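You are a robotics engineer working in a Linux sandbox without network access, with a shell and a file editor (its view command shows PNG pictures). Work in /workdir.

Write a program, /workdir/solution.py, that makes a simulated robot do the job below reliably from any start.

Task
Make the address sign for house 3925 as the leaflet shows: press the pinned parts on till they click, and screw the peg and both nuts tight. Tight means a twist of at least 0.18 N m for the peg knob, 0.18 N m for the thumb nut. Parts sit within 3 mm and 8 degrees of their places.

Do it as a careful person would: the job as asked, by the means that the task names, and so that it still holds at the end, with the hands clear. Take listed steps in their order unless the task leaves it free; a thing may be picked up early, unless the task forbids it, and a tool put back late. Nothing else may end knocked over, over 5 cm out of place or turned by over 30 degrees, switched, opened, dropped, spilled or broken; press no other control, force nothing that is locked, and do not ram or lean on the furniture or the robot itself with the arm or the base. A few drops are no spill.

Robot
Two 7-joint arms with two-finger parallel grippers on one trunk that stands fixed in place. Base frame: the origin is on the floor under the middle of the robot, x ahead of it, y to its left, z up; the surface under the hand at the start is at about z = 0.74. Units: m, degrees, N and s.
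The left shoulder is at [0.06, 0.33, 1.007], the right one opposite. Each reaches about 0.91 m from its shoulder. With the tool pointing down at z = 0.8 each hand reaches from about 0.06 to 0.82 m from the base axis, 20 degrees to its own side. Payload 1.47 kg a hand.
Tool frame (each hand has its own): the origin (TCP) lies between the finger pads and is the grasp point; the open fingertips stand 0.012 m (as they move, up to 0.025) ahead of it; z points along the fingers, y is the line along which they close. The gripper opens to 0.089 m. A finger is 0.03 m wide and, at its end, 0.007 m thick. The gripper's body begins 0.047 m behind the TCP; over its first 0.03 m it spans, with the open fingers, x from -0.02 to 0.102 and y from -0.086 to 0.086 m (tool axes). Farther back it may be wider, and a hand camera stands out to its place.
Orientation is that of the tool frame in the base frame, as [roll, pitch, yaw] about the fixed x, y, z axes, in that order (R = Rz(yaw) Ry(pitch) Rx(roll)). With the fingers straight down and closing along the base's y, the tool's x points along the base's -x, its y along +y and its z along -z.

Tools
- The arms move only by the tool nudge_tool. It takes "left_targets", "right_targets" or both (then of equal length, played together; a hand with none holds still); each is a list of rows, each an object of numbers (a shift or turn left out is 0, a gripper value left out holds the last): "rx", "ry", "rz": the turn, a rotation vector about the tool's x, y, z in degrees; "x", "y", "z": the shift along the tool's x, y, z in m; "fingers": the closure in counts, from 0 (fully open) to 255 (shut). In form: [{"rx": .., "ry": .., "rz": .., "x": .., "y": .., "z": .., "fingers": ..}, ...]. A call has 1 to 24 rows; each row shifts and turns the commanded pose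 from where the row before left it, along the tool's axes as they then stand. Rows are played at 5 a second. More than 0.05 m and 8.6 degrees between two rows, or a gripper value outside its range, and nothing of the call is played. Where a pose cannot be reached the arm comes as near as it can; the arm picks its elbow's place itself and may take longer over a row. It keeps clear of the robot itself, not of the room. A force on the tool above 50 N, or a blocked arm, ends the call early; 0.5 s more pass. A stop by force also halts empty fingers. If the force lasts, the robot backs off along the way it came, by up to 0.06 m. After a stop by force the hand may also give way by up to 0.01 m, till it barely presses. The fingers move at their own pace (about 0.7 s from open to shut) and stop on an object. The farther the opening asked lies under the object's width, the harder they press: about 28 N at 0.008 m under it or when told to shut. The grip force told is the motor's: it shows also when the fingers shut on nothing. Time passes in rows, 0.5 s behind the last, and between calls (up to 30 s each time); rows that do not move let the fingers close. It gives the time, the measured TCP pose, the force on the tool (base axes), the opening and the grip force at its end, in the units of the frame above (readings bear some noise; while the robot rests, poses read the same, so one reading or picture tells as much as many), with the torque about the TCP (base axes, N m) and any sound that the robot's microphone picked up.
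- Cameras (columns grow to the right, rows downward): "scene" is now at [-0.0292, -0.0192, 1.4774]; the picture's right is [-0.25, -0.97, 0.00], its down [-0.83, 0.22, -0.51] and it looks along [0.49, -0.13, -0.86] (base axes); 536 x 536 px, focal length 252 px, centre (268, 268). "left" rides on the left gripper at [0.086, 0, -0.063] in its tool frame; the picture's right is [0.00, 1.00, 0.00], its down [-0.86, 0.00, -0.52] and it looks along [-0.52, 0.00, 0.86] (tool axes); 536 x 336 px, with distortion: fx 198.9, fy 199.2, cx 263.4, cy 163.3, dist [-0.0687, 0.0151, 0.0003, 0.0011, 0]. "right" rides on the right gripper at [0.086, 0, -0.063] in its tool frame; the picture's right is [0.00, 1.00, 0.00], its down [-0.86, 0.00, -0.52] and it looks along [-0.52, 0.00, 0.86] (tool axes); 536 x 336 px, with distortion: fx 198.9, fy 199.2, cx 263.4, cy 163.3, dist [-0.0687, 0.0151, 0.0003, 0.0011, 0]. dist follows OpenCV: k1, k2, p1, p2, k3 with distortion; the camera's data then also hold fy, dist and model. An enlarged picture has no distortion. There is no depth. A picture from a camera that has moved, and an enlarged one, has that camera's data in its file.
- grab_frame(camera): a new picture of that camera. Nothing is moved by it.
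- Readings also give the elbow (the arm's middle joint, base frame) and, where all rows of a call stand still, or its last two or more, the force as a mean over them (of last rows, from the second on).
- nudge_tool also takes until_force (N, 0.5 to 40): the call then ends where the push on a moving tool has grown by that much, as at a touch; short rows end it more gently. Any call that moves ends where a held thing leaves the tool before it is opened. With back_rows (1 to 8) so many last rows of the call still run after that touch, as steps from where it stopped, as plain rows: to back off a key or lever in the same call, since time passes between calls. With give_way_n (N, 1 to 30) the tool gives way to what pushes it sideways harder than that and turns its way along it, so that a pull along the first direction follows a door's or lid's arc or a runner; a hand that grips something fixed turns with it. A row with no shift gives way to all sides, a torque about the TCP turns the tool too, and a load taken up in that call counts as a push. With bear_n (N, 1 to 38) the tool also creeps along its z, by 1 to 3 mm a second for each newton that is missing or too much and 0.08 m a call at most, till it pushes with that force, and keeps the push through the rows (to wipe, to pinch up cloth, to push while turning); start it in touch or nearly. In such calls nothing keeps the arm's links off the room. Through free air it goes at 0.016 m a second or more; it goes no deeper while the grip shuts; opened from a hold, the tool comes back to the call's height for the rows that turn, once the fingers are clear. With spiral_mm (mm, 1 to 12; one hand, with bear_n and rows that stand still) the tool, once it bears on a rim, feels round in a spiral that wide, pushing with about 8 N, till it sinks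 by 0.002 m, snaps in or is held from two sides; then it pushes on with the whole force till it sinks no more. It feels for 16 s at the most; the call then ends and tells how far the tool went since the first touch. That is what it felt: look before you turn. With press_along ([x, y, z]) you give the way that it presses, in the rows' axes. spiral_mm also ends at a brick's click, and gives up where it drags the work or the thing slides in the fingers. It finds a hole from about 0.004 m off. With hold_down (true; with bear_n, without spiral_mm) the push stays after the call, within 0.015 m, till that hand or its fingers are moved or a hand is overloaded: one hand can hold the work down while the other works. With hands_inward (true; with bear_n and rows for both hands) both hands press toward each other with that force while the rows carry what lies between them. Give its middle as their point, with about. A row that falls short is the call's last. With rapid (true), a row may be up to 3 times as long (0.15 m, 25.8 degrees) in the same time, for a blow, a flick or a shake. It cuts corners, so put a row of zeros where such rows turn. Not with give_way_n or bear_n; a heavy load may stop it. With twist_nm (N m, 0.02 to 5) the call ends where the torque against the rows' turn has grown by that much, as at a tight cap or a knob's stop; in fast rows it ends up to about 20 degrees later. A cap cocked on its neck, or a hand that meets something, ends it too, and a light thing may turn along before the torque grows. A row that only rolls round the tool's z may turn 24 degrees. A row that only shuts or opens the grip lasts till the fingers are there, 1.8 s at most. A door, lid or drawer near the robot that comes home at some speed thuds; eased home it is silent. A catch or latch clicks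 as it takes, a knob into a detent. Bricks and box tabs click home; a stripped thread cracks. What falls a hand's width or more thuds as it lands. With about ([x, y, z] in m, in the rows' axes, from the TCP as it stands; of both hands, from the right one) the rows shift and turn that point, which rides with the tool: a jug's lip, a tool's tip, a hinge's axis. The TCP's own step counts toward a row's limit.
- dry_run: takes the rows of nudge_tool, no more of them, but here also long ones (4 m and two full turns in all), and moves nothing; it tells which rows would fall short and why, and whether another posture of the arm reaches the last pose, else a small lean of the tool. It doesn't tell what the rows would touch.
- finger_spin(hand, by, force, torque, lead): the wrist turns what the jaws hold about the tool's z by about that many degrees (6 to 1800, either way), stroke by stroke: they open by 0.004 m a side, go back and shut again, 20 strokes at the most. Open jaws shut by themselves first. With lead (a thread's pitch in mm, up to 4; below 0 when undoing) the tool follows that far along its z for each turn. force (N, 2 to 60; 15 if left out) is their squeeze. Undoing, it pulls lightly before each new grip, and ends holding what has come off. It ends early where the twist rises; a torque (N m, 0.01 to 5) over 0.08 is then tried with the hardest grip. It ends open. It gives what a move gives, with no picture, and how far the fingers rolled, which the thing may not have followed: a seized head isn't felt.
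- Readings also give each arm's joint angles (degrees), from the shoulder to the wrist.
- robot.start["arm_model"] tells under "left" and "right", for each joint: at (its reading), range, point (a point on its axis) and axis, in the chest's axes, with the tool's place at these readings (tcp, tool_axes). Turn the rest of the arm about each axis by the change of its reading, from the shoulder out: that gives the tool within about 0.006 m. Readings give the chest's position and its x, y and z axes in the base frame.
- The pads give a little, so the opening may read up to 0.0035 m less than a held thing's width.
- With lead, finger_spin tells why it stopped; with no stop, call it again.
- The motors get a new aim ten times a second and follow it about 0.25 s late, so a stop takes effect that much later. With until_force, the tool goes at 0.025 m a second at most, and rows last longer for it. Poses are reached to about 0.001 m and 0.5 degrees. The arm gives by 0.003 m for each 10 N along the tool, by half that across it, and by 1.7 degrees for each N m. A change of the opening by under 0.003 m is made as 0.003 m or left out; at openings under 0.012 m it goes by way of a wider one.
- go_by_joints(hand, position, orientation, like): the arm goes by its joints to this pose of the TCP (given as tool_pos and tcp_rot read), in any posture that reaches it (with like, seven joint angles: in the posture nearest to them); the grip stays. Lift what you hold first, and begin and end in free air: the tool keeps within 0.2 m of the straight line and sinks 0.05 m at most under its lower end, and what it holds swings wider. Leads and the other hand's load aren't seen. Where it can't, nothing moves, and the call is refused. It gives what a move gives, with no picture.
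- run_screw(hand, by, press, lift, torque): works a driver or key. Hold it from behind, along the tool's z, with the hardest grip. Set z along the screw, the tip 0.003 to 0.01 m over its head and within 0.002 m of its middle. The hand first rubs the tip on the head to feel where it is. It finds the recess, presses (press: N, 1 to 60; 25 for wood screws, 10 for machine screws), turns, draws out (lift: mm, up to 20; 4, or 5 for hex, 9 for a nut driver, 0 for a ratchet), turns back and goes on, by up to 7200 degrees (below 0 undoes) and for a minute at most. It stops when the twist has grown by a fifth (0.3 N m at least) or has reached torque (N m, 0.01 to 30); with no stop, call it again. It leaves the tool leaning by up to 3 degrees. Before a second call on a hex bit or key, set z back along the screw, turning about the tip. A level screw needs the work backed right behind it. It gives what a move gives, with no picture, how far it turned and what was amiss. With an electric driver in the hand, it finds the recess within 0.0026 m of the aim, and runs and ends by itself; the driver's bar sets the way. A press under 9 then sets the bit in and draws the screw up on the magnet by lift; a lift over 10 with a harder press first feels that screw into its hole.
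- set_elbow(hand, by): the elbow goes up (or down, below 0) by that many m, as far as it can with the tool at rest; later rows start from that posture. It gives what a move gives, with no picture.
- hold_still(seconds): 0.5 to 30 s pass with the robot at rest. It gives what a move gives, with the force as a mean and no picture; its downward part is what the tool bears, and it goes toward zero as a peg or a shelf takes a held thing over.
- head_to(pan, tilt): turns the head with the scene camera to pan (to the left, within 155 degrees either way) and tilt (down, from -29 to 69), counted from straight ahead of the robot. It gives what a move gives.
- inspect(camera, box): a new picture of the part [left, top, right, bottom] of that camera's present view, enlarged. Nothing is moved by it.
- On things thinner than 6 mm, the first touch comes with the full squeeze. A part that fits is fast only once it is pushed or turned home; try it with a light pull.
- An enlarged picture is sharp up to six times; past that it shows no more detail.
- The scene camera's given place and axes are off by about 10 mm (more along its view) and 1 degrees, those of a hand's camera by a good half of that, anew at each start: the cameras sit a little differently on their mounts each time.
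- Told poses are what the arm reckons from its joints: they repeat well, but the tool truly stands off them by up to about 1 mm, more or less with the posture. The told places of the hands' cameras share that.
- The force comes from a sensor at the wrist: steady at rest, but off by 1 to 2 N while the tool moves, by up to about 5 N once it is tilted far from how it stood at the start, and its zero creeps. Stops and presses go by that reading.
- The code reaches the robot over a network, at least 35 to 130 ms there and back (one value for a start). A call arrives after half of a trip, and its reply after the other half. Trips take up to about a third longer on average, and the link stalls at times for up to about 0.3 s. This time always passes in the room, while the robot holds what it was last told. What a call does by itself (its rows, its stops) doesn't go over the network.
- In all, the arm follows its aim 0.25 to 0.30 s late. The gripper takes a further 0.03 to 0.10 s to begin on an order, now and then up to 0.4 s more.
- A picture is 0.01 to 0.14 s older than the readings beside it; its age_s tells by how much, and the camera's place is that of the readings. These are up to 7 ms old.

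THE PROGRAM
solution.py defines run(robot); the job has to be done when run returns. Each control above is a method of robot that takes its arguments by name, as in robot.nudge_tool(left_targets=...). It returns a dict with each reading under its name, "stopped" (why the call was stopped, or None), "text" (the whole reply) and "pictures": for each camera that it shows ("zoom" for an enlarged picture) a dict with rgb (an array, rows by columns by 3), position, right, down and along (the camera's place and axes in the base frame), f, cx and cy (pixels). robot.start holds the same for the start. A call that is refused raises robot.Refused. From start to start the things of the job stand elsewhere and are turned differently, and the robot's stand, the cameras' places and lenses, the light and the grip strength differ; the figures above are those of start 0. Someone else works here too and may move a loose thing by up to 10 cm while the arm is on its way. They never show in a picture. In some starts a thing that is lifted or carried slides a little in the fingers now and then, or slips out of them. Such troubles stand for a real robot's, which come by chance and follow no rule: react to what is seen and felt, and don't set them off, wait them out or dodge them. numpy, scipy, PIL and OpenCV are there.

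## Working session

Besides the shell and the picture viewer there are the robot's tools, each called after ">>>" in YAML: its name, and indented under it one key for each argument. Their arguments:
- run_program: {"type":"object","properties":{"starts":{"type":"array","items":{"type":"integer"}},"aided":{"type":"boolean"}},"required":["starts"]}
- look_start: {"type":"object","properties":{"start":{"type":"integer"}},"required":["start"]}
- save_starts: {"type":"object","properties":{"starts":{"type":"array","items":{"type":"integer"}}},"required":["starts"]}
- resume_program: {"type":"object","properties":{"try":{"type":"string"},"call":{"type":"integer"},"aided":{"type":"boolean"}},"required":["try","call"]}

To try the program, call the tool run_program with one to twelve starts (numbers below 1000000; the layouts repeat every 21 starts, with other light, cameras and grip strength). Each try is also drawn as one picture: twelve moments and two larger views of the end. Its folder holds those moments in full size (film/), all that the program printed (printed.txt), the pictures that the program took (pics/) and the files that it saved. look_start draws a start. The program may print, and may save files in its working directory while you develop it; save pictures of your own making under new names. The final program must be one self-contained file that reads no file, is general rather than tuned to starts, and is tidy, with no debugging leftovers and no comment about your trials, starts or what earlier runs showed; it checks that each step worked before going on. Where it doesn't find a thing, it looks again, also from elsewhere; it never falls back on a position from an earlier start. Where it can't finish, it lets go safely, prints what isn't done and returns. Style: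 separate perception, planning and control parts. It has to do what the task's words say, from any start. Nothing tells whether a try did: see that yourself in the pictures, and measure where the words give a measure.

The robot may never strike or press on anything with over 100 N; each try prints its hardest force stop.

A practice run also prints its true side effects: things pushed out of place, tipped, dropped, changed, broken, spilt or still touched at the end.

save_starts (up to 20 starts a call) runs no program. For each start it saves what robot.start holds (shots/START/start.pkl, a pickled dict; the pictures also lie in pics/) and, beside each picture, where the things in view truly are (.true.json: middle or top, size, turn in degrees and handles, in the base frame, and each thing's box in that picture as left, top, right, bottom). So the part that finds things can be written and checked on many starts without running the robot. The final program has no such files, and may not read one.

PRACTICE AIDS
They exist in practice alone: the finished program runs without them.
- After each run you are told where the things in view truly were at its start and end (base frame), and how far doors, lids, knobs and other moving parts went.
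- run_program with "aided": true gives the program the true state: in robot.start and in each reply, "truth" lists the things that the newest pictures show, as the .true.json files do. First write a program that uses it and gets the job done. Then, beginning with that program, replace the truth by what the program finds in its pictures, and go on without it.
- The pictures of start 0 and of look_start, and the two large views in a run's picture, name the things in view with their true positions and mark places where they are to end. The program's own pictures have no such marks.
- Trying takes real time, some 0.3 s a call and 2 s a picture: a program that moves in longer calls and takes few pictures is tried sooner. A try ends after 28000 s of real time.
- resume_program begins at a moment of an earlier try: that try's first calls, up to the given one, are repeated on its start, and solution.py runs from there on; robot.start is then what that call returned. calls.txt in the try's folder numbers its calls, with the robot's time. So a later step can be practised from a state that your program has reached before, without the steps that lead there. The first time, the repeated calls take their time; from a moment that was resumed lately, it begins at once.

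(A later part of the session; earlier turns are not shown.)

```bash
cd /workdir; cat src/00_head.py src/10_shape.py src/11_kit.py src/12_parts.py
```

```text
"""Builds the address sign for house 3925, step by step as its leaflet shows.

The file has five parts: geometry, the kit (shapes and places), perception, planning and
control. Poses are 4x4 matrices in the base frame, in metres; the kit is drawn in millimetres.
"""
from collections import Counter, defaultdict
from dataclasses import dataclass, replace
from functools import cache
from itertools import combinations, islice, product

import cv2
import numpy as np
from scipy.spatial import cKDTree
from scipy.spatial.transform import Rotation

MM = 0.001
UP = np.array([0.0, 0.0, 1.0])


# ======================================================================================
# Geometry
# ======================================================================================

def pose(position=(0, 0, 0), axes=None):
    out = np.eye(4)
    out[:3, 3] = position
    if axes is not None:
        out[:3, :3] = axes
    return out


def shift(x=0.0, y=0.0, z=0.0):
    return pose((x, y, z))


def turn(axis, degrees):
    return pose(axes=Rotation.from_euler(axis, degrees, degrees=True).as_matrix())


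def inverse(frame):
    return pose(-frame[:3, :3].T @ frame[:3, 3], frame[:3, :3].T)


def apply(frame, points):
    return np.asarray(points) @ frame[:3, :3].T + frame[:3, 3]


def unit(vectors):
    return vectors / np.maximum(np.linalg.norm(vectors, axis=-1, keepdims=True), 1e-12)


def moved(frame, step):
    """The frame shifted by step[:3] and turned about its origin by step[3:], in outer axes."""
    return pose(frame[:3, 3] + step[:3], Rotation.from_rotvec(step[3:]).as_matrix() @ frame[:3, :3])


def difference(frame, other):
    """The step with which moved() takes `other` to `frame`."""
    spin = Rotation.from_matrix(frame[:3, :3] @ other[:3, :3].T).as_rotvec()
    return np.r_[frame[:3, 3] - other[:3, 3], spin]


def apart(frame, other):
    """Distance (m) and angle (degrees) between two frames."""
    step = difference(frame, other)
    return np.linalg.norm(step[:3]), np.degrees(np.linalg.norm(step[3:]))


def nearest(frames, other):
    """Of the frames, the one that is turned least from the other."""
    return min(frames, key=lambda frame: apart(frame, other)[1])


def distinct(points, distance):
    """The points, without those that lie within that distance of an earlier one."""
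    return [point for k, point in enumerate(points)
            if all(np.linalg.norm(point - earlier) > distance for earlier in points[:k])]


def tilt_of(frame):
    return np.degrees(np.arccos(np.clip(frame[2, 2], -1, 1)))


def heading_of(frame):
    return np.degrees(np.arctan2(frame[1, 0] - frame[0, 1], frame[0, 0] + frame[1, 1]))


def level(position, heading):
    return shift(*position) @ turn('z', heading)


def box_corners(frame, low, high):
    return apply(frame, np.array(list(product(*zip(low, high)))))


def spread(across, height, lean, spin):
    """Standard deviations for the six components of a step; lean and spin in degrees."""
    return np.r_[across, across, height, np.radians([lean, lean, spin])]


# ======================================================================================
# The kit: shapes of the parts and their places on the plank
# ======================================================================================

def arc(x, y, rx, ry, start, end):
    count = int(abs(end - start) / 12) + 2
    angles = np.radians(np.linspace(start, end, count))
    return [(x + rx * np.cos(a), y + ry * np.sin(a)) for a in angles]


def circle(x, y, radius):
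    return arc(x, y, radius, radius, 0, 360)[:-1]


def rectangle(x0, y0, x1, y1):
    return [(x0, y0), (x1, y0), (x1, y1), (x0, y1)]


def mirrored(right_half):
    return right_half + [(-x, y) for x, y in reversed(right_half)]


@dataclass
class Solid:
    """Outlines stacked at rising heights. A hollow one is cut out of the solids before it."""
    outlines: list
    heights: list
    hollow: bool = False
    coloured: bool = True

    def rings(self):
        rings = np.array([np.c_[outline, np.full(len(outline), z)]
                          for outline, z in zip(self.outlines, self.heights)], float)
        x, y = rings[0, :, 0], rings[0, :, 1]
        anticlockwise = x @ np.roll(y, -1) > y @ np.roll(x, -1)
        return rings if anticlockwise != self.hollow else rings[:, ::-1]


def slab(outline, bottom, top, **kind):
    return Solid([outline, outline], [bottom, top], **kind)


def bore(x, y, radius, top):
    return slab(circle(x, y, radius), 0, top, hollow=True)


def turned(x, y, profile, **kind):
    return Solid([circle(x, y, r) for r, _ in profile], [z for _, z in profile], **kind)


def pin(x, y, foot, length, radius=2.4):
    profile = [(radius, foot), (radius, foot + length - 1.7), (radius - 1.3, foot + length)]
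    return turned(x, y, profile, coloured=False)


class Shape:
    """A part as perception and planning need it: edge samples, skin samples and a filled grid.

    The origin lies in the underside. `marks` are flat printed outlines as (outline, height).
    """

    def __init__(self, solids, marks=(), step=1.5, cell=0.4):
        corners = np.concatenate([solid.rings().reshape(-1, 3) for solid in solids])
        self.low, self.high = corners.min(0) * MM, corners.max(0) * MM
        self.middle = (self.low + self.high) / 2
        self.radius = np.linalg.norm(self.high - self.low) / 2
        self.cell = cell * MM
        self.origin = self.low - 2 * self.cell
        self.grid = self._fill([*solids, *(slab(outline, 1, top, coloured=False) for outline, top in marks)])
        self._trace(solids, marks, step)
        self.skin, self.skin_normals = self._cover(max(step, 2.0) * MM)
        self.skin_coloured = self.matter(self.skin) == 1

    def _fill(self, solids):
        size = np.ceil((self.high - self.origin) / self.cell).astype(int) + 3
        grid = np.zeros(size[::-1], np.uint8)
        for solid in solids:
            rings = (solid.rings() * MM - self.origin) / self.cell
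            levels = rings[:, 0, 2]
            for layer in range(int(np.ceil(levels[0] - 0.01)), int(levels[-1] + 0.01) + 1):
                at = np.interp(layer, levels, np.arange(len(levels)))
                lower = min(int(at), len(levels) - 2)
                ring = rings[lower] + (at - lower) * (rings[lower + 1] - rings[lower])
                value = 0 if solid.hollow else 1 if solid.coloured else 2
                cv2.fillPoly(grid[layer], [np.round(ring[:, :2] * 16).astype(np.int32)], value, shift=4)
        return grid

    def matter(self, points):
        """0 in the air, 1 in the part's own colour and 2 in other material."""
        index = np.rint((points - self.origin) / self.cell).astype(np.int32)
        index = np.clip(index, 0, np.array(self.grid.shape[::-1]) - 1)
        return self.grid[index[..., 2], index[..., 1], index[..., 0]]

    def _trace(self, solids, marks, step):
        """Samples all edges, each with its direction and the normals of its two faces."""
        samples = []

        def along_ring(ring, below, above):
            sides = np.roll(ring, -1, 0) - ring
            ends = np.cumsum(np.linalg.norm(sides, axis=1))
            count = max(int(ends[-1] / step), 16)
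            at = (np.arange(count) + 0.5) * ends[-1] / count
            i = np.searchsorted(ends, at)
            way = unit(sides[i])
            points = ring[i] + sides[i] - way * (ends[i] - at)[:, None]
            samples.append(np.c_[points, way, below[i], above[i]])

        for solid in solids:
            rings = solid.rings()
            caps = np.tile(UP, (rings.shape[1], 1))
            walls = unit(np.cross(np.roll(rings[:-1], -1, 1) - rings[:-1], np.diff(rings, axis=0)))
            faces = [-caps, *walls, caps]
            for k, ring in enumerate(rings):
                along_ring(ring, faces[k], faces[k + 1])
            for lower, upper, wall in zip(rings, rings[1:], walls):
                count = max(int((upper[0, 2] - lower[0, 2]) / min(step, 2.0)), 1)
                for share in (np.arange(count) + 0.5) / count:
                    samples.append(np.c_[lower + share * (upper - lower), unit(upper - lower),
                                         np.roll(wall, 1, 0), wall])
        samples = np.concatenate(samples)
        samples[:, :3] *= MM
        sharp = np.sum(samples[:, 6:9] * samples[:, 9:], 1) < 0.8
        angles = (np.arange(16) + 0.5) * np.pi / 8
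        across = np.cross(samples[:, 3:6], samples[:, 6:9])
        around = samples[:, None, :3] + 4 * self.cell * (
            np.cos(angles)[:, None] * samples[:, None, 6:9] + np.sin(angles)[:, None] * across[:, None])
        buried = (self.matter(around) > 0).mean(1)
        square = np.abs(np.sum(samples[:, 6:9] * samples[:, 9:], 1)) < 0.3
        real = (buried < 0.95) & ~(square & (buried > 0.47) & (buried < 0.66))
        samples, sharp = [samples[real]], [sharp[real]]
        for outline, height in marks:
            flat = np.tile(UP, (len(outline), 1))
            along_ring(np.c_[outline, np.full(len(outline), height)], flat, flat)
            samples[-1][:, :3] *= MM
            sharp.append(np.ones(len(samples[-1]), bool))
        self.edges, self.ways, self.normals_a, self.normals_b = np.hsplit(np.concatenate(samples), 4)
        self.sharp = np.concatenate(sharp)

    def _cover(self, spacing):
        """Evenly spread points of the surface, with their outward directions."""
        stride = max(int(spacing / self.cell), 1)
        filled = (self.grid > 0).astype(np.int8)
        points, normals = [], []
        for axis in range(3):
            start = np.full(3, stride // 2)
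            steps = np.full(3, stride)
            start[axis], steps[axis] = 0, 1
            change = np.diff(filled[tuple(slice(a, None, b) for a, b in zip(start, steps))], axis=axis)
            index = np.argwhere(change)
            sign = -change[tuple(index.T)]
            index = index * steps + start
            index[:, axis] += sign < 0
            points.append(index[:, ::-1] * self.cell + self.origin)
            normals.append(np.outer(sign, np.eye(3)[2 - axis]))
        return np.concatenate(points), np.concatenate(normals)

    def hides(self, points, eye):
        """Which of the points this shape hides from the eye, all in its own frame."""
        rays = unit(eye - points)
        with np.errstate(divide='ignore', invalid='ignore'):
            bounds = np.array([(self.low - points) / rays, (self.high - points) / rays])
        enter = np.maximum(np.nanmax(bounds.min(0), 1), 0)
        leave = np.nanmin(bounds.max(0), 1)
        crossing = np.flatnonzero(enter < leave)
        hidden = np.zeros(len(points), bool)
        if len(crossing):
            depths = np.linspace(enter[crossing], leave[crossing], 40).T
            probes = points[crossing, None] + depths[..., None] * rays[crossing, None]
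            hidden[crossing] = self.matter(probes).any(1)
        return hidden


def digit_shape(outline, *openings):
    cuts = [slab(opening, 0, 11, hollow=True) for opening in openings]
    return Shape([slab(outline, 0, 11), *cuts, bore(0, 25, 2.8, 11), bore(0, -25, 2.8, 11)])


def digit_shapes():
    three = (arc(0, -11.9, 20.7, 19.9, -157, 41) + arc(0, 13.1, 19.2, 18.6, -35, 157)
             + arc(0, 13.1, 5.7, 5.2, 168, -90) + [(-5.1, 7.8), (-5.1, -5.7)]
             + arc(0, -11.9, 7.2, 6.3, 90, -166))
    nine = (arc(0, -11.5, 20.7, 20.2, -150, 0) + arc(0, 10.6, 20.7, 21.2, 0, 290)
            + arc(0, -11.5, 7.2, 6.7, 0, -156))
    two = (rectangle(-18.6, -31.8, 20.1, -18.2)[:3] + [(0.8, -18.2)] + arc(0, 11, 20.2, 20.8, -41, 169)
           + arc(0, 11, 6.7, 7.2, 173, -38) + [(-18.6, -17.3)])
    five = (arc(0, -9.4, 21.3, 22.3, -153, 103) + [(-4.4, 18.3), (17, 18.3), (17, 31.7), (-17.4, 31.7),
                                                   (-19.3, -2.6), (-7.1, -3.4)]
            + arc(0, -9.4, 7.7, 8.6, 145, -160))
    return {'three': digit_shape(three), 'two': digit_shape(two), 'five': digit_shape(five),
            'nine': digit_shape(nine, arc(0, 10.6, 7.2, 7.7, 0, 360)[:-1])}


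def daisy_shape():
    petal = np.array(arc(0, 13.9, 5.1, 8.3, 13, 167)[:-1:2])
    outline = np.concatenate([petal @ turn('z', 36 * k)[:2, :2].T for k in range(10)])
    return Shape([slab(outline, 0, 9.2), turned(0, 0, [(8, 9.2), (8, 11.5), (5, 13.6), (1, 14.2)], coloured=False)], step=1.2)


def knob_shape(stem):
    head = [(13, stem), (13, stem + 10), (10.9, stem + 12.6), (4, stem + 13.8)]
    return Shape([turned(0, 0, [(7.5, 0), (7.5, stem)]), turned(0, 0, head), bore(0, 0, 3.2, 8)], step=1.0)


def lantern_shape():
    """Its origin is the middle of the window, over the pin; the eye lies 55 mm above that."""
    roof = mirrored([(22.8, 21.1), (22.8, 23.7), (8, 39)])
    eye = [(5, 38), *arc(0, 55, 9.5, 9.5, -58, 238), (-5, 38)]
    panes = [[(-13.8, 17.3), (0, 2), (13.8, 17.3)], [(-15.3, 15), (-15.3, -14.6), (-1.8, 0.2)],
             [(13.8, -16.9), (0, -1.6), (-13.8, -16.9)], [(15.3, -14.6), (15.3, 15), (1.8, 0.2)]]
    return Shape([slab(eye, 0, 6), bore(0, 55, 3.7, 6), slab(rectangle(-18.9, -21, 18.9, 22), 0, 18.3),
                  slab(roof, 0, 19.8), slab(rectangle(-22.8, -26.5, 22.8, -20.5), 0, 19.8)],
                 marks=[(pane, 18.3) for pane in panes])


def batten_shape():
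    loop = arc(0, 20, 24.7, 24.7, -16, 196) + arc(0, 20, 21.9, 21.9, 198, -18)
    return Shape([slab(loop, 3.8, 6.6, coloured=False), slab(rectangle(-75.3, -14, 75.3, 14), 0, 10),
                  bore(-52, 0, 3.6, 10), bore(52, 0, 3.6, 10)], step=2.0)


def slat_shape():
    return Shape([slab(rectangle(-75.4, -13, 75.4, 13), 0, 9), bore(-69.5, 0, 2.8, 9), bore(69.5, 0, 2.8, 9)],
                 step=2.0)


def frame_shape():
    walls = mirrored([(75.5, -36), (75.5, 36), (63.7, 36), (63.7, -28)])
    pins = [pin(x, y, 55.5, 8.5) for x in (-69.5, 69.5) for y in (-21, 21)]
    return Shape([*pins, slab(rectangle(-75.5, -36, 75.5, 36), 0, 8), slab(walls, 8, 55.5),
                  bore(-40, 0, 2.8, 8), bore(40, 0, 2.8, 8)], step=3.0, cell=0.5)


def plank_shape():
    pins = [pin(x, y, 12, 7.6) for x, y in [(-40, -269), (40, -269), (-49, -187), (49, -187), (0, -170)]]
    pins += [pin(0, y + end, 12, 11) for y in (-104, -30, 44, 118) for end in (-25, 25)]
    studs = [turned(x, y, [(3, 12), (3, 11 + length), (2, 12 + length)], coloured=False)
             for x, y, length in [(0, 243, 12.5), (-52, 287, 16), (52, 287, 16)]]
    return Shape([*pins, pin(0, 188, 12, 4.6), *studs, slab(rectangle(-75.5, -305, 75.5, 305), 0, 12)],
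                 step=4.0, cell=0.6)


TABLE_HEIGHT = 0.74
PLANK_TOP = 12 * MM
MAT_THICKNESS = 15 * MM
MAT_LOW, MAT_HIGH = np.array([-0.260, -0.445]), np.array([0.090, 0.435])
STOPS = np.array([(x, y, 5.5, 20) for x in (-81.5, 81.5) for y in (-235, 0, 235)]
                 + [(0, y, 20, 5.5) for y in (-311, 311)]) * MM
STOP_HEIGHT = 9 * MM
ROUND = 24


@dataclass(eq=False)
class Part:
    """A part of the kit. Lengths are in millimetres, and `seat` is given in the plank's frame.

    `face` is the height of the top face, `symmetry` the number of turns that look alike, and
    `depth` how far the pins or studs go in. A pinch is (x, y, fingertip height, heading, width),
    `pushes` are the points (x, y, z) on which the part is pressed till it clicks, and `base` is the
    part that it rests on, if that is not the plank. A `reversible` part is alike on both faces.
    """
    name: str
    shape: Shape
    colour: str
    face: float
    symmetry: int
    seat: tuple
    depth: float
    pinches: list
    pushes: list = ()
    threaded: bool = False
    reversible: bool = False
    base: 'Part' = None

    def place_on(self, plank):
        return plank @ shift(*np.array(self.seat) * MM)

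    def corners(self, frame):
        return box_corners(frame, self.shape.low, self.shape.high)

    def faces(self):
        """The part lying face up and, where that makes a difference, face down."""
        return [np.eye(4), shift(z=self.face * MM) @ turn('y', 180)][:1 if self.reversible else 2]

    def twins(self, frame):
        """All poses in which the part looks as it does in this one."""
        return [frame @ turn('z', 360 * k / self.symmetry) for k in range(self.symmetry)]


def sign_parts():
    """The parts in the order of the leaflet's steps."""
    slat, daisy, nut, digits = slat_shape(), daisy_shape(), knob_shape(4), digit_shapes()
    frame = Part('planter frame', frame_shape(), 'blue', 55.5, 1, (0, -269, 12), 7.6,
                 [(x, -32, 30, 0, 8) for x in (0, -20, 20)], [(x, 4, 8) for x in (0, -30, 30)])
    slats = [Part(f'{name} slat', slat, 'blue', 9, 2, (0, y, 67.5), 8.5,
                  [(x, 0, 2, 0, 26) for x in (0, -20, 20, -40, 40)], [(x, 0, 9) for x in (0, -50, 50)],
                  reversible=True, base=frame)
             for name, y in (('lower', -290), ('upper', -248))]
    daisies = [Part(f'{colour} daisy', daisy, colour, 9.2, 10, (x, y, 12), 7.6,
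                    [(0, 0, 2, 18 + 36 * k, 41) for k in range(5)], [(0, 0, 14)])
               for colour, x, y in (('yellow', -49, -187), ('orange', 49, -187), ('pink', 0, -170))]
    number = [Part(f'digit {name}', digits[name], 'black', 11, 1, (0, y, 12), 11,
                   [(0, waist, 2, 90, 40.5), (0, 0, 2, 0, 63)], [(0, y, 11) for y in (0, -22, 22)])
              for name, y, waist in (('three', 118, -10), ('nine', 44, 3), ('two', -30, 6), ('five', -104, -10))]
    lantern = Part('lantern', lantern_shape(), 'sky', 19, 1, (0, 188, 12), 12.5, [(0, 0, 4, 90, 38)])
    peg = Part('peg knob', knob_shape(18), 'black', 28, ROUND, (0, 243, 18), 6.5,
               [(0, 0, 18, 15 * k, 26) for k in range(12)], threaded=True, base=lantern)
    batten = Part('hanger batten', batten_shape(), 'brown', 10, 1, (0, 287, 12), 16,
                  [(x, 0, 2, 0, 28) for x in (0, -41, 41)], reversible=True)
    nuts = [Part(f'{name} thumb nut', nut, 'brass', 14, ROUND, (x, 287, 22), 6,
                 [(0, 0, 4, 15 * k, 26) for k in range(12)], threaded=True, base=batten)
            for name, x in (('near', -52), ('far', 52))]
    return [frame, *slats, *daisies, *number, lantern, peg, batten, *nuts]
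```

```bash
cd /workdir; cat src/25_bench.py src/26_locate.py
```

```text
class Bench:
    """What is known of the table: the plank, the mat under it, and where each part lies.

    Parts in `doubtful` have only been glimpsed, or do not lie level on even ground; those in
    `examined` have been seen closely. `searched` holds where a missing part was sought in vain.
    """

    def __init__(self, plank_shape, plank):
        self.plank_shape, self.plank = plank_shape, plank
        self.poses = {}
        self.fitted = []
        self.doubtful, self.examined = set(), set()
        self.last_seen, self.searched = {}, defaultdict(list)

    @property
    def area(self):
        """The corners (low, high) of the region in which parts are looked for."""
        return self.plank[:2, 3] + [-0.29, -0.6], self.plank[:2, 3] + [0.14, 0.56]

    def ground(self, points):
        """The height of the table, the mat, the plank or its stops under each point."""
        local = apply(inverse(self.plank), points)[..., :2]
        on_mat = np.all((local > MAT_LOW) & (local < MAT_HIGH), -1)
        on_plank = np.all(np.abs(local) < self.plank_shape.high[:2], -1)
        on_stop = np.all(np.abs(local[..., None, :] - STOPS[:, :2]) < STOPS[:, 2:], -1).any(-1)
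        return self.plank[2, 3] - MAT_THICKNESS * ~on_mat + PLANK_TOP * on_plank + STOP_HEIGHT * on_stop

    def surface(self, part, points):
        """The height of the ground, or of the other parts on it, under each point."""
        heights = self.plank[2, 3] + np.arange(0, 0.08, 2 * MM)
        columns = points[:, None] * [1, 1, 0] + heights[:, None] * UP
        tops = [np.max(heights * (shape.matter(apply(inverse(frame), columns)) > 0), 1)
                for shape, frame in self.others(part)]
        return np.max([self.ground(points), *tops], 0)

    def laid_level(self, shape, frame):
        """The pose set level on the ground, or None where the shape could not rest like that."""
        middle = apply(frame, shape.middle)
        height = self.ground(middle)
        frame = level((*middle[:2], height), heading_of(frame)) @ shift(*-shape.middle[:2])
        support = apply(frame, shape.middle + 5 * MM * np.c_[[1, -1, 0, 0], [0, 0, 1, -1], np.zeros(4)])
        skin = apply(frame, shape.skin[::3] - MM * shape.skin_normals[::3])
        even = np.ptp(self.ground(support)) < MM and np.all(self.ground(skin) < skin[:, 2] + MM)
        return frame if even and height < self.plank[2, 3] + MM else None

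    def lies_level(self, part):
        resting = self.laid_level(part.shape, self.poses[part])
        return resting is not None and np.all(np.array(apart(resting, self.poses[part])) < [2.5 * MM, 3.5])

    def on_seat(self, part):
        """Whether the part stands on its pins or its stud."""
        frame = self.poses[part]
        seat = nearest(part.twins(part.place_on(self.plank)), frame)
        x, y, z = (frame[:3, 3] - seat[:3, 3]) / MM
        highest = part.depth + 1 if part.threaded else 3.5
        return np.hypot(x, y) < 2.5 and z < highest and tilt_of(frame) < 5 and (
            part.symmetry > 2 or apart(frame, seat)[1] < 5)

    def others(self, part):
        return [(other.shape, frame) for other, frame in self.poses.items() if other is not part]

    def obstacles(self, part):
        """Points on the other parts and on the plank's pins."""
        skin = self.plank_shape.skin
        return np.concatenate([apply(self.plank, skin[skin[:, 2] > PLANK_TOP + MM]),
                               *(apply(frame, shape.skin) for shape, frame in self.others(part))])

    def fence(self):
        """Points that keep the hands from the leaflet behind the work."""
        points = np.meshgrid([0.17], np.arange(-0.3, 0.3, 0.01), np.arange(0, 0.3, 0.01))
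        return apply(self.plank, np.stack(points, -1).reshape(-1, 3))

    def distance(self, other, part, frame):
        """How far the other part lies from this part in that pose, seen from above."""
        outline = cKDTree(apply(self.poses[other], other.shape.skin[::5])[:, :2])
        return outline.query(apply(frame, part.shape.skin[::5])[:, :2])[0].min()

    def way(self, other, part):
        """How far the other part lies from this part's seat, seen from above."""
        if other not in self.poses:
            return np.inf
        return np.linalg.norm((self.poses[other] - part.place_on(self.plank))[:2, 3])

    def overlap(self, part, frame, other):
        """The share of the part in that pose that would lie inside the other part."""
        points = apply(frame, part.shape.skin[::5] - 2 * MM * part.shape.skin_normals[::5])
        return np.mean(other.shape.matter(apply(inverse(self.poses[other]), points)) > 0)

    def is_free(self, part, frame):
        """Whether the pose keeps out of the other parts."""
        return all(self.overlap(part, frame, other) < 0.1 for other in self.poses if other is not part)

    def is_other(self, part, frame):
        """Whether what seems to be the part in that pose is another one of its colour."""
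        for other, known in self.poses.items():
            if other is not part and other.colour == part.colour:
                if self.overlap(part, shift(z=known[2, 3] - part.corners(frame)[:, 2].min()) @ frame, other) > 0.4:
                    return True
        return False

    def note(self, part, sighting):
        self.forget(part)
        if sighting.confidence > FAINT:
            self.poses[part] = sighting.frame
            if sighting.confidence < LIKELY or not sighting.level:
                self.doubtful.add(part)

    def settle(self, part, frame):
        """Notes a pose that close views have shown."""
        self.poses[part] = frame
        self.doubtful.discard(part)
        self.examined.add(part)
        self.searched[part].clear()
        if self.lies_level(part):
            self.poses[part] = self.laid_level(part.shape, frame)

    def swap(self, part, other):
        """Lets two parts that look alike change their roles."""
        roles = {part: other, other: part}
        self.poses = {roles.get(each, each): frame for each, frame in self.poses.items()}
        self.doubtful = {roles.get(each, each) for each in self.doubtful}

    def forget(self, part):
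        if part in self.poses and part not in self.doubtful:
            self.last_seen[part] = apply(self.poses[part], part.shape.middle)
        self.poses.pop(part, None)
        self.doubtful.discard(part)
        self.examined.discard(part)


FAINT, LIKELY, CLOSE, SURE, PLAIN = 0.2, 0.42, 0.48, 0.56, 0.65


@dataclass
class Sighting:
    frame: np.ndarray = None
    confidence: float = 0.0
    level: bool = False


def surest(sightings):
    return max(sightings, key=lambda sighting: sighting.confidence, default=Sighting())


def sight(part, guess, views, slack, others=(), is_level=False):
    """The part's best fit near the guess."""
    views = [view for view in views if view.sees(apply(guess, part.shape.skin[::7])).mean() > 0.3]
    if not views:
        return Sighting(guess)
    frame = home_in(part, guess, views, slack, others)
    return Sighting(frame, confidence(part, frame, views, others), is_level)


def sight_lying(part, guess, views, bench):
    """The part's best fit near the guess; on even ground it is taken to lie level."""
    resting = bench.laid_level(part.shape, guess)
    if resting is not None:
        return sight(part, resting, views, spread(3 * MM, 0.6 * MM, 0.4, 4), bench.others(part), True)
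    guess = level((*guess[:2, 3], np.mean(bench.ground(apply(guess, part.shape.skin)))), heading_of(guess))
    return sight(part, guess, views, spread(4 * MM, 4 * MM, 6, 4), bench.others(part))


def glimpses(part, faces, views, area, bench):
    """Level poses in the area, on those faces, that look like the part at first sight."""
    postures = [turn('z', heading) @ face for face in faces for heading in np.arange(0, 360 / part.symmetry, 6)]
    guesses = sweep(part.shape, part.colour, part.face * MM, postures, views, area, bench.ground)
    return [guess for guess in islice(guesses, 20) if not bench.is_other(part, guess)]


def search(part, views, area, bench):
    """The part's fits within the area, face up and clear of the other parts, the surest first."""
    guesses = [guess for guess in glimpses(part, part.faces()[:1], views, area, bench) if bench.is_free(part, guess)]
    sightings = []
    for guess in guesses[:6]:
        sighting = sight_lying(part, guess, views, bench)
        if bench.is_free(part, sighting.frame):
            sightings.append(sighting)
        if len(sightings) > 1 and surest(sightings).confidence > SURE:
            break
    return sorted(sightings, key=lambda sighting: -sighting.confidence)


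def leads(part, views, bench):
    """Spots worth a close look for a missing part: like it, near where it was, and not tried yet."""
    guesses = glimpses(part, part.faces(), views, bench.area, bench)
    spots = distinct([apply(guess, part.shape.middle) for guess in guesses], 0.025)
    last = bench.last_seen.get(part)
    ranks = [rank + (0 if last is None else min(np.linalg.norm(spot - last) / 0.08, 3))
             + 3 * sum(np.linalg.norm((spot - tried)[:2]) < 0.03 for tried in bench.searched[part])
             for rank, spot in enumerate(spots)]
    return [spots[k] for k in np.argsort(ranks)]


def take_stock(parts, views, bench):
    """Notes where the parts lie: first those that are plain to see, then the rest.

    A part that has left its known place may have fallen, and is doubtful whatever it looks like.
    """
    before, doubted = dict(bench.poses), set(bench.doubtful)
    for part in parts:
        bench.forget(part)
    unclear = {}
    for part in parts:
        sightings = search(part, views, bench.area, bench)
        if surest(sightings).confidence > LIKELY:
            bench.note(part, sightings[0])
        else:
            unclear[part] = sightings
    for part, sightings in unclear.items():
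        bench.note(part, surest(each for each in sightings if bench.is_free(part, each.frame)))
    for part, other in combinations(parts, 2):
        if part.shape is other.shape and part.colour == other.colour and bench.way(other, part) < 0.01:
            bench.swap(part, other)
    for part in parts:
        if before and part in bench.poses and not any(
                other.shape is part.shape and other not in doubted and apart(frame, bench.poses[part])[0] < 5 * MM
                for other, frame in before.items()):
            bench.doubtful.add(part)


def leanings(part):
    """Turns that together come near to every way in which the part may lean from one of its faces."""
    leans = range(15, 91, 15) if part.symmetry > 2 else (15, 30, 45) if part.shape.radius < 0.05 else (10, 20)
    return [np.eye(4)] + [turn('z', way) @ turn('x', lean) @ turn('z', -way)
                          for lean, way in product(leans, range(0, 360, 30))]


def best_leanings(part, seed, views, others, reach):
    """Each leaning of the seed where it fits the views best within reach, as (score, pose)."""
    shape = part.shape
    offsets = np.linspace(-reach, reach, 5)
    steps = np.array([(x, y, z, 0, 0, 0) for x, y, z in product(offsets, repeat=3)])
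    for leaning in leanings(part):
        frame = pose(apply(seed, shape.middle), (leaning @ seed)[:3, :3]) @ shift(*-shape.middle)
        scores = agreement(part, frame, steps, views, others, reach / 4)
        yield scores.max(), stepped(shape, frame, steps[scores.argmax()])


def sight_on_face(part, face, middle, views, bench):
    """The part's best fit near that point, leaning in any way from that face."""
    shape, others = part.shape, bench.others(part)
    seeds = [seed for seed in glimpses(part, [face], views, (middle[:2] - 0.02, middle[:2] + 0.02), bench)
             if np.linalg.norm((apply(seed, shape.middle) - middle)[:2]) < 0.035][:2 if part.symmetry > 2 else 4]
    skins = [apply(seed, shape.skin[::9]) for seed in seeds]
    seeds = [shift(z=np.mean(bench.surface(part, skin)) + 4 * MM - skin[:, 2].min()) @ seed
             for seed, skin in zip(seeds, skins)]
    best = Sighting()
    for reach in (8 * MM, 3 * MM):
        guesses = sorted((guess for seed in seeds for guess in best_leanings(part, seed, views, others, reach)),
                         key=lambda guess: -guess[0])
        fits = [sight(part, frame, views, spread(reach / 4, reach / 3, 6, 8), others) for _, frame in guesses[:5]]
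        best = surest([best, *(fit for fit in fits if bench.is_free(part, fit.frame))])
        seeds = [] if best.frame is None else [best.frame]
    return best


def sight_leaning(part, middle, views, bench):
    """The part's best fit near that point, in close views from several sides, however it lies."""
    return surest(sight_on_face(part, face, middle, views, bench) for face in part.faces())


def sight_held(part, expected, view, others):
    """The part's pose in the fingers, where it was expected or where it has slid to."""
    steady = refine(part.shape, expected, [view], spread(2 * MM, MM, 2, 4), others)
    sighting = Sighting(steady, edge_share(part.shape, steady, [view], others)[0])
    for slack in (spread(2 * MM, 2 * MM, 3, 3), spread(5 * MM, 4 * MM, 7, 7)):
        slid = home_in(part, expected, [view], slack, others)
        share = edge_share(part.shape, slid, [view], others)[0]
        if share > sighting.confidence + 0.04:
            sighting = Sighting(slid, share)
    return sighting


def sight_seat(part, view, bench, held):
    """The part's seat as the view shows it past the held part, and how well its base shows."""
    others = [*bench.others(part), (part.shape, held)]
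    slack, reaches = spread(1.5 * MM, 0.5 * MM, 0.05, 0.15), (2.0, 1.3, 0.8, 0.5)
    plank, share = refine(bench.plank_shape, bench.plank, [view], slack, others, reaches), 1.0
    if part.base:
        others = [(shape, frame) for shape, frame in others if shape is not part.base.shape]
        base = refine(part.base.shape, part.base.place_on(plank), [view], spread(MM, 0.5 * MM, 0.3, 0.5), others, reaches)
        share = edge_share(part.base.shape, base, [view], others)[0]
        if not part.threaded:
            plank = base @ inverse(part.base.place_on(np.eye(4)))
    seat = part.place_on(plank)
    return Sighting(level(seat[:3, 3], heading_of(seat)), share)


def find_plank(plank_shape, picture):
    """The plank's rough pose in a picture from the head, or None."""
    view = View(picture)
    view.grey = np.median(hues(view.tones).reshape(-1, 3), 0) * [0, 0, 1]
    area, postures = ((0.4, -0.3), (0.8, 0.3)), [turn('z', heading) for heading in range(-20, 21, 2)]
    return next(sweep(plank_shape, 'white', PLANK_TOP, postures, [view], area,
                      lambda spots: np.full(spots.shape[:-1], TABLE_HEIGHT + MAT_THICKNESS), 5 * MM), None)
```

```bash
cd /workdir; cat src/20_view.py src/22_calib.py src/24_find.py
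```

```text
# ======================================================================================
# Perception
# ======================================================================================

# Each colour as (red and blue against the mat's grey, range of its depth, tolerance).
COLOURS = {'blue': ((-1.0, 0.2), (0.62, 1.3), 0.12), 'sky': ((-0.46, 0.13), (0.55, 1.25), 0.08),
           'pink': ((0.48, 0.1), (0.7, 1.3), 0.1), 'orange': ((0.55, -0.64), (0.75, 1.25), 0.09),
           'yellow': ((0.23, -1.03), (0.7, 1.3), 0.09), 'brass': ((0.22, -0.72), (0.8, 1.3), 0.1),
           'brown': ((0.22, -0.19), (0.8, 1.3), 0.05)}


class View:
    """An undistorted picture, with the camera's pose as it was told and as it truly is.

    `blinds` are boxes that stand in front of the camera, as (frame, low corner, high corner),
    and `grey` holds the hues in which this camera shows the mat.
    """

    def __init__(self, picture, correction=np.eye(4), blinds=(), grey=np.zeros(3)):
        self.rgb = np.asarray(picture['rgb'])[..., :3]
        axes = np.array([picture['right'], picture['down'], picture['along']], float).T
        self.told = pose(picture['position'], Rotation.from_matrix(axes).as_matrix())
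        self.camera = self.told @ correction
        self.focal = float(picture['f'])
        self.centre = np.array([picture['cx'], picture['cy']], float) - 0.5
        self.size = np.array(self.rgb.shape[1::-1])
        self.blinds, self.grey = blinds, grey
        self.tones = cv2.GaussianBlur(self.rgb.astype(np.float32) + 12, (0, 0), 0.8)
        slope = cv2.Sobel(np.log(self.tones), cv2.CV_32F, 1, 0, scale=1 / 8)
        self.grain = max(float(np.median(np.linalg.norm(slope, axis=2))), 0.002)
        self.cache = {}

    @property
    def eye(self):
        return self.camera[:3, 3]

    def project(self, points):
        local = (points - self.eye) @ self.camera[:3, :3]
        return self.centre + self.focal * local[..., :2] / np.maximum(local[..., 2:], 1e-3)

    def onto(self, pixels, height):
        """Where the pixels' rays meet the level plane at that height."""
        flat = (np.asarray(pixels, float) - self.centre) / self.focal
        rays = np.concatenate([flat, np.ones_like(flat[..., :1])], -1) @ self.camera[:3, :3].T
        return self.eye + rays * (height - self.eye[2]) / np.minimum(rays[..., 2:], -0.05)

    def scale(self, point):
        """Pixels per metre at the point."""
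        return self.focal / max((point - self.eye) @ self.camera[:3, 2], 0.02)

    def sees(self, points):
        pixels = self.project(points)
        seen = np.all((pixels > 3) & (pixels < self.size - 4), -1)
        for frame, low, high in self.blinds:
            eye, ends = apply(inverse(frame), self.eye), apply(inverse(frame), points)
            with np.errstate(divide='ignore', invalid='ignore'):
                bounds = np.array([(low - eye) / (ends - eye), (high - eye) / (ends - eye)])
            enter, leave = bounds.min(0).max(-1), bounds.max(0).min(-1)
            seen &= ~((enter < leave) & (enter < 1) & (leave > 0))
        return seen

    def edge_field(self, blur):
        """How clearly an edge runs at each pixel, and which way, as a vector of twice its angle."""
        blur = 2 ** (np.round(2 * np.log2(max(blur, 0.7))) / 2)
        if blur not in self.cache:
            doubled = edge_vectors(self.tones, 5 * self.grain + 0.02)
            self.cache[blur] = cv2.GaussianBlur(doubled, (0, 0), blur) * np.hypot(1, blur / 1.3)
        return self.cache[blur]

    def likeness(self, colour):
        """How well each pixel fits the colour, from 0 to 1. Shade may fade a colour."""
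        if colour not in self.cache:
            red, blue, light = np.moveaxis(hues(cv2.GaussianBlur(self.tones, (0, 0), 0.8)) - self.grey, -1, 0)
            if colour == 'black':
                tinge = np.hypot(red - 0.04, blue + 0.03) / np.interp(light, [-0.6, -0.1], [0.09, 0.03])
                fit = np.exp(-0.5 * tinge ** 2) * np.interp(light, [-0.5, -0.05, 0.25], [1, 0.6, 0])
            elif colour == 'white':
                fit = np.interp(np.hypot(red, blue), [0.15, 0.3], [1, 0]) * np.interp(light, [0, 0.4], [0, 1])
            else:
                hue, (faded, full), width = COLOURS[colour]
                depth = np.clip((red * hue[0] + blue * hue[1]) / np.dot(hue, hue), faded, full)
                fit = np.exp(-0.5 * ((red - depth * hue[0]) ** 2 + (blue - depth * hue[1]) ** 2) / width ** 2)
            self.cache[colour] = fit.astype(np.float32)
        return self.cache[colour]


def hues(tones):
    """Red over green, blue over green and lightness, as logarithms."""
    red, green, blue = np.moveaxis(np.log(tones), -1, 0)
    return np.stack([red - green, blue - green, (red + green + blue) / 3], -1)


def edge_vectors(tones, faint):
    """Per pixel, twice the angle of the slope as a vector that nears length 1 on clear edges."""
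    gx, gy = (cv2.Sobel(tones, cv2.CV_32F, *order, scale=1 / 8) / tones for order in ((1, 0), (0, 1)))
    xx, yy, xy = np.sum(gx * gx, 2), np.sum(gy * gy, 2), np.sum(gx * gy, 2)
    return np.dstack([xx - yy, 2 * xy]) / (xx + yy + faint ** 2)[..., None]


def sample(image, pixels):
    """The image's values at pixel positions of any leading shape (rows, columns, 2)."""
    return cv2.remap(image, pixels.astype(np.float32), None, cv2.INTER_LINEAR, borderMode=cv2.BORDER_REPLICATE)


def unhidden(points, view, others):
    seen = view.sees(points)
    for shape, frame in others:
        back = inverse(frame)
        seen[seen] = ~shape.hides(apply(back, points[seen]), apply(back, view.eye))
    return seen


def visible_edges(shape, frame, view, others=()):
    """Indices of the shape's edge samples that show in the view as a crease or an outline."""
    eye = apply(inverse(frame), view.eye)
    rays = unit(eye - shape.edges)
    facing_a, facing_b = np.sum(rays * shape.normals_a, 1), np.sum(rays * shape.normals_b, 1)
    index = np.flatnonzero((facing_a * facing_b < 0) | (shape.sharp & (np.maximum(facing_a, facing_b) > 0)))
    index = index[unhidden(apply(frame, shape.edges[index]), view, others)]
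    outward = np.where((facing_a > facing_b)[index, None], shape.normals_a[index], shape.normals_b[index])
    lifted = shape.edges[index] + shape.cell * (1.5 * outward + rays[index])
    return index[~shape.hides(lifted, eye)]


@dataclass
class Matches:
    """Edge samples of a shape, their normals in the picture and their offsets to the edges seen."""
    points: np.ndarray
    normals: np.ndarray
    offsets: np.ndarray
    weights: np.ndarray

    def slopes(self, view, pivot):
        """The change of each sample's pixel position along its normal per step about the pivot."""
        local = (self.points - view.eye) @ view.camera[:3, :3]
        inward = np.c_[self.normals, -np.sum(self.normals * local[:, :2], 1) / local[:, 2]]
        pull = (inward * view.focal / local[:, 2:]) @ view.camera[:3, :3].T
        return np.c_[pull, np.cross(self.points - pivot, pull)]


def edge_lines(shape, frame, view, index):
    """Edge samples in the base frame and in the picture, with their directions and normals there."""
    points = apply(frame, shape.edges[index])
    pixels = view.project(points)
    ways = unit(view.project(points + 0.1 * MM * shape.ways[index] @ frame[:3, :3].T) - pixels)
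    return points, pixels, ways, ways[:, ::-1] * [-1, 1]


def match_edges(shape, frame, view, reach, index):
    """Searches up to `reach` metres to both sides of each sample for an edge in the picture."""
    points, pixels, ways, normals = edge_lines(shape, frame, view, index)
    if not len(points):
        return Matches(points, normals, np.zeros(0), np.zeros(0))
    reach = max(reach * view.scale(points.mean(0)), 1.5)
    offsets = np.arange(-np.ceil(reach) - 1.5, np.ceil(reach) + 1.6, 0.5)
    line = pixels[:, None] + offsets[:, None] * normals[:, None]
    profile = sum(sample(view.tones, line + side * ways[:, None]) for side in (-1.2, 0, 1.2)) / 3
    steps = profile[:, 2:] - profile[:, :-2]
    strength = np.linalg.norm(steps, axis=2)
    contrast = np.linalg.norm(steps / profile[:, 1:-1], axis=2)[:, 1:-1]
    before, peak, after = strength[:, :-2], strength[:, 1:-1], strength[:, 2:]
    offsets = offsets[2:-2]
    clear = contrast ** 2 / (contrast ** 2 + (3 * view.grain + 0.01) ** 2)
    merit = (peak > before) * (peak >= after) * clear * np.exp(-0.5 * (offsets / (0.7 * reach)) ** 2)
    rows, best = np.arange(len(points)), merit.argmax(1)
    before, peak, after = before[rows, best], peak[rows, best], after[rows, best]
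    found = offsets[best] + 0.25 * np.clip((after - before) / np.maximum(2 * peak - before - after, 1e-9), -1, 1)
    weights = (merit[rows, best] > 0) * clear[rows, best] / (1 + (found / (0.4 * reach)) ** 2) ** 2
    return Matches(points, normals, found, weights)


def refine(shape, frame, views, slack, others=(), reaches=(2.0, 1.2, 0.7, 0.45), anchor=None):
    """Fits the shape's edges to the views; `slack` tells how far it may stray from the anchor."""
    anchor = frame if anchor is None else anchor
    for reach in reaches:
        visible = [visible_edges(shape, frame, view, others) for view in views]
        for _ in range(3):
            normal = np.diag(1 / slack ** 2)
            target = normal @ difference(anchor, frame)
            for view, index in zip(views, visible):
                matches = match_edges(shape, frame, view, reach * MM, index)
                slopes = matches.slopes(view, frame[:3, 3])
                weighted = slopes.T * matches.weights / 4
                normal, target = normal + weighted @ slopes, target + weighted @ matches.offsets
            frame = moved(frame, np.linalg.solve(normal, target))
    return frame


def edge_share(shape, frame, views, others=()):
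    """The share of the edges due in the views that are found there, and the number due."""
    weights = np.concatenate([
        match_edges(shape, frame, view, 1.2 * MM, visible_edges(shape, frame, view, others)).weights
        for view in views])
    return weights.sum() / max(len(weights), 40), len(weights)


def match_rim(plank, frame, view, reach):
    """Searches across the outline of the plank's top for the place where its white ends."""
    on_top = np.abs(plank.edges[:, 2] - PLANK_TOP) < 0.1 * MM
    index = np.flatnonzero(on_top & (np.abs(plank.edges[:, :2] / plank.high[:2]).max(1) > 0.99))
    index = index[view.sees(apply(frame, plank.edges[index]))]
    points, pixels, _, normals = edge_lines(plank, frame, view, index)
    if not len(points):
        return Matches(points, normals, np.zeros(0), np.zeros(0))
    reach = reach * view.scale(points.mean(0))
    offsets = np.arange(-np.ceil(reach) - 3, np.ceil(reach) + 4)
    white = sample(view.tones, pixels[:, None] + offsets[:, None] * normals[:, None])[..., 2]
    fall = white[:, :-4] - white[:, 4:]
    found = offsets[2:-2][fall.argmax(1)]
    clear = np.clip(4 * fall.max(1) / white.max(1), 0, 1)
    return Matches(points, normals, found, clear / (1 + (found / (0.4 * reach)) ** 2) ** 2)


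def calibrate(plank, frame, views, height_slack):
    """Fits the plank's pose and a hand camera's place on its mount to that camera's views."""
    slack = np.r_[spread(0.03, height_slack, 0.1, 3), spread(0.005, 0.01, 0.5, 0.5)]
    anchor, correction = frame, inverse(views[0].told) @ views[0].camera
    for reach in (50, 30, 18, 10, 6, 3, 1.5, 1.0, 0.7, 0.5):
        visible = [visible_edges(plank, frame, view) if reach < 2 else None for view in views]
        for _ in range(3):
            normal = np.diag(1 / slack ** 2)
            target = normal @ np.r_[difference(anchor, frame), difference(np.eye(4), correction)]
            for view, index in zip(views, visible):
                matches = (match_rim(plank, frame, view, reach * MM) if index is None
                           else match_edges(plank, frame, view, reach * MM, index))
                slopes = np.c_[matches.slopes(view, frame[:3, 3]),
                               -matches.slopes(view, view.eye) @ np.kron(np.eye(2), view.told[:3, :3])]
                weighted = slopes.T * matches.weights / (16 + 4 * reach ** 2)
                normal, target = normal + weighted @ slopes, target + weighted @ matches.offsets
            step = np.linalg.solve(normal, target)
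            frame, correction = moved(frame, step[:6]), moved(correction, step[6:])
            for view in views:
                view.camera = view.told @ correction
    return frame, correction


def mat_grey(views, plank):
    """The hues in which the views show the mat."""
    spots = np.stack(np.meshgrid(np.arange(-0.24, -0.09, 0.01), np.arange(-0.4, 0.4, 0.01), [0]), -1)
    spots = apply(plank, spots.reshape(-1, 3))
    tones = [sample(view.tones, view.project(spots)[None])[0][view.sees(spots)] for view in views]
    return np.median(hues(np.concatenate(tones)), 0)


def stencil(shape, face, frame, cell):
    """The shape from above as a filter for charts: the edges of its face, and its colour."""
    half = int((np.linalg.norm(shape.skin[:, :2], axis=1).max() + 7 * MM) / cell)
    size = 2 * half + 1
    on_face = shape.sharp & (np.abs(shape.edges[:, 2] - face) < 1.3 * MM) & (np.abs(shape.ways[:, 2]) < 0.5)
    x, y, _ = apply(frame, shape.ways[on_face]).T
    columns, rows = np.rint(apply(frame, shape.edges[on_face])[:, :2] / cell + half).astype(int).T
    edges = np.zeros((size, size, 2))
    np.add.at(edges, (rows, columns), np.c_[y * y - x * x, -2 * x * y] / len(x))
    steps = np.arange(-half, half + 1) * cell
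    spots = apply(inverse(frame), np.stack(np.meshgrid(steps, steps, [face - 2 * MM, 5 * MM]), -1))
    inside = (shape.matter(spots) == 1).any(2).astype(np.uint8)
    halo = cv2.dilate(inside, np.ones((3, 3)), iterations=max(round(6 * MM / cell), 1)) - inside
    return np.dstack([edges, inside / inside.sum() - halo / halo.sum()]).astype(np.float32)


def chart(views, colour, spots):
    """The views' edges and their likeness to the colour on a level grid, at half its fineness."""
    total, count = 0, 0
    for view in views:
        pixels = view.project(spots)
        seen = view.sees(spots[::2, ::2]).astype(np.float32)[..., None]
        edges = edge_vectors(sample(view.tones, pixels), 4 * view.grain + 0.02)
        layers = np.dstack([1.6 * cv2.GaussianBlur(edges, (0, 0), 1.2), sample(view.likeness(colour), pixels)])
        total, count = total + layers[::2, ::2] * seen, count + seen
    return total / np.maximum(count, 1)


def sweep(shape, colour, face, postures, views, area, ground, cell=2 * MM):
    """Yields the postures set on the ground within the area (low, high), the likeliest first."""
    xs, ys = (np.arange(low - shape.radius, high + shape.radius, cell / 2) for low, high in zip(*area))
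    spots = np.stack(np.meshgrid(xs, ys, [0.0]), -1)[:, :, 0]
    heights = cv2.resize(cv2.GaussianBlur(ground(spots[::4, ::4]), (0, 0), 1.5), (len(xs), len(ys)))
    spots[..., 2] = heights + face
    layers = chart(views, colour, spots)
    scores = []
    for posture in postures:
        pattern = stencil(shape, face, posture, cell)
        padded = cv2.copyMakeBorder(layers, *[len(pattern) // 2] * 4, cv2.BORDER_CONSTANT)
        scores.append(cv2.matchTemplate(padded, pattern, cv2.TM_CCORR))
    scores, xs, ys = np.array(scores), xs[::2], ys[::2]
    while scores.max() > 0.1:
        k, row, column = np.unravel_index(scores.argmax(), scores.shape)
        yield shift(xs[column], ys[row], heights[2 * row, 2 * column]) @ postures[k]
        alike = np.array([apart(posture, postures[k])[1] < 100 for posture in postures])
        near = np.hypot(xs - xs[column], ys[:, None] - ys[row]) < 0.6 * shape.radius
        scores[np.ix_(alike, near.any(1), near.any(0))] = 0


def visible_skin(shape, frame, view, others, count=160):
    """Some points of the shape's own colour that the view shows, and the area of each in it."""
    eye = apply(inverse(frame), view.eye)
    facing = np.sum(unit(eye - shape.skin) * shape.skin_normals, 1)
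    index = np.flatnonzero((facing > 0) & shape.skin_coloured)
    share = min(count / len(index), 1)
    index = np.random.default_rng(0).choice(index, int(share * len(index)), replace=False)
    index = index[~shape.hides(shape.skin[index] + 2 * shape.cell * shape.skin_normals[index], eye)]
    index = index[unhidden(apply(frame, shape.skin[index]), view, others)]
    return shape.skin[index], facing[index] / share / np.sum(shape.skin_normals[:, 2] > 0)


def agreement(part, frame, steps, views, others, blur):
    """How well the part explains the views after each of the steps, taken about its middle."""
    shape, total = part.shape, np.zeros(len(steps))
    turns = Rotation.from_rotvec(steps[:, 3:]).as_matrix() @ frame[:3, :3]
    middles = apply(frame, shape.middle) + steps[:, :3]

    def pixels(view, points):
        return view.project((points - shape.middle) @ turns.transpose(0, 2, 1) + middles[:, None])

    for view in views:
        index = visible_edges(shape, frame, view, others)
        skin, areas = visible_skin(shape, frame, view, others)
        if len(index) < 20 or not len(skin):
            continue
        index = index[::len(index) // 120 + 1]
        ends = pixels(view, shape.edges[index])
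        x, y = np.moveaxis(unit(pixels(view, shape.edges[index] + 0.1 * MM * shape.ways[index]) - ends), -1, 0)
        field = sample(view.edge_field(blur * view.scale(middles[0])), ends)
        total += np.mean(field[..., 0] * (y * y - x * x) - field[..., 1] * 2 * x * y, 1)
        total += 0.4 * (sample(view.likeness(part.colour), pixels(view, skin)) - 0.4) @ areas
    return total


def stepped(shape, frame, step):
    return moved(frame @ shift(*shape.middle), step) @ shift(*-shape.middle)


def home_in(part, frame, views, slack, others=()):
    """Searches round the pose, with ever narrower samples, for the pose that fits the views best."""
    generator = np.random.default_rng(0)
    covariance = np.diag(slack ** 2)
    for blur in (2.0, 1.5, 1.2, 1.0, 0.7, 0.5):
        steps = generator.multivariate_normal(np.zeros(6), covariance, 160)
        best = steps[np.argsort(agreement(part, frame, steps, views, others, blur * MM))[-14:]]
        frame = stepped(part.shape, frame, best.mean(0))
        covariance = 0.25 * covariance + 0.6 * best.T @ best / len(best)
    return refine(part.shape, frame, views, slack, others, reaches=(1.2, 0.7, 0.45))


def confidence(part, frame, views, others=()):
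    """How surely the views show the part in that pose, from 0 to 1."""
    likeness, area = 0, 0
    for view in views:
        skin, areas = visible_skin(part.shape, frame, view, others)
        if len(skin):
            likeness += sample(view.likeness(part.colour), view.project(apply(frame, skin))[None])[0] @ areas
            area += areas.sum()
    return edge_share(part.shape, frame, views, others)[0] * min(0.3 + 1.5 * likeness / max(area, 0.2), 1)
```

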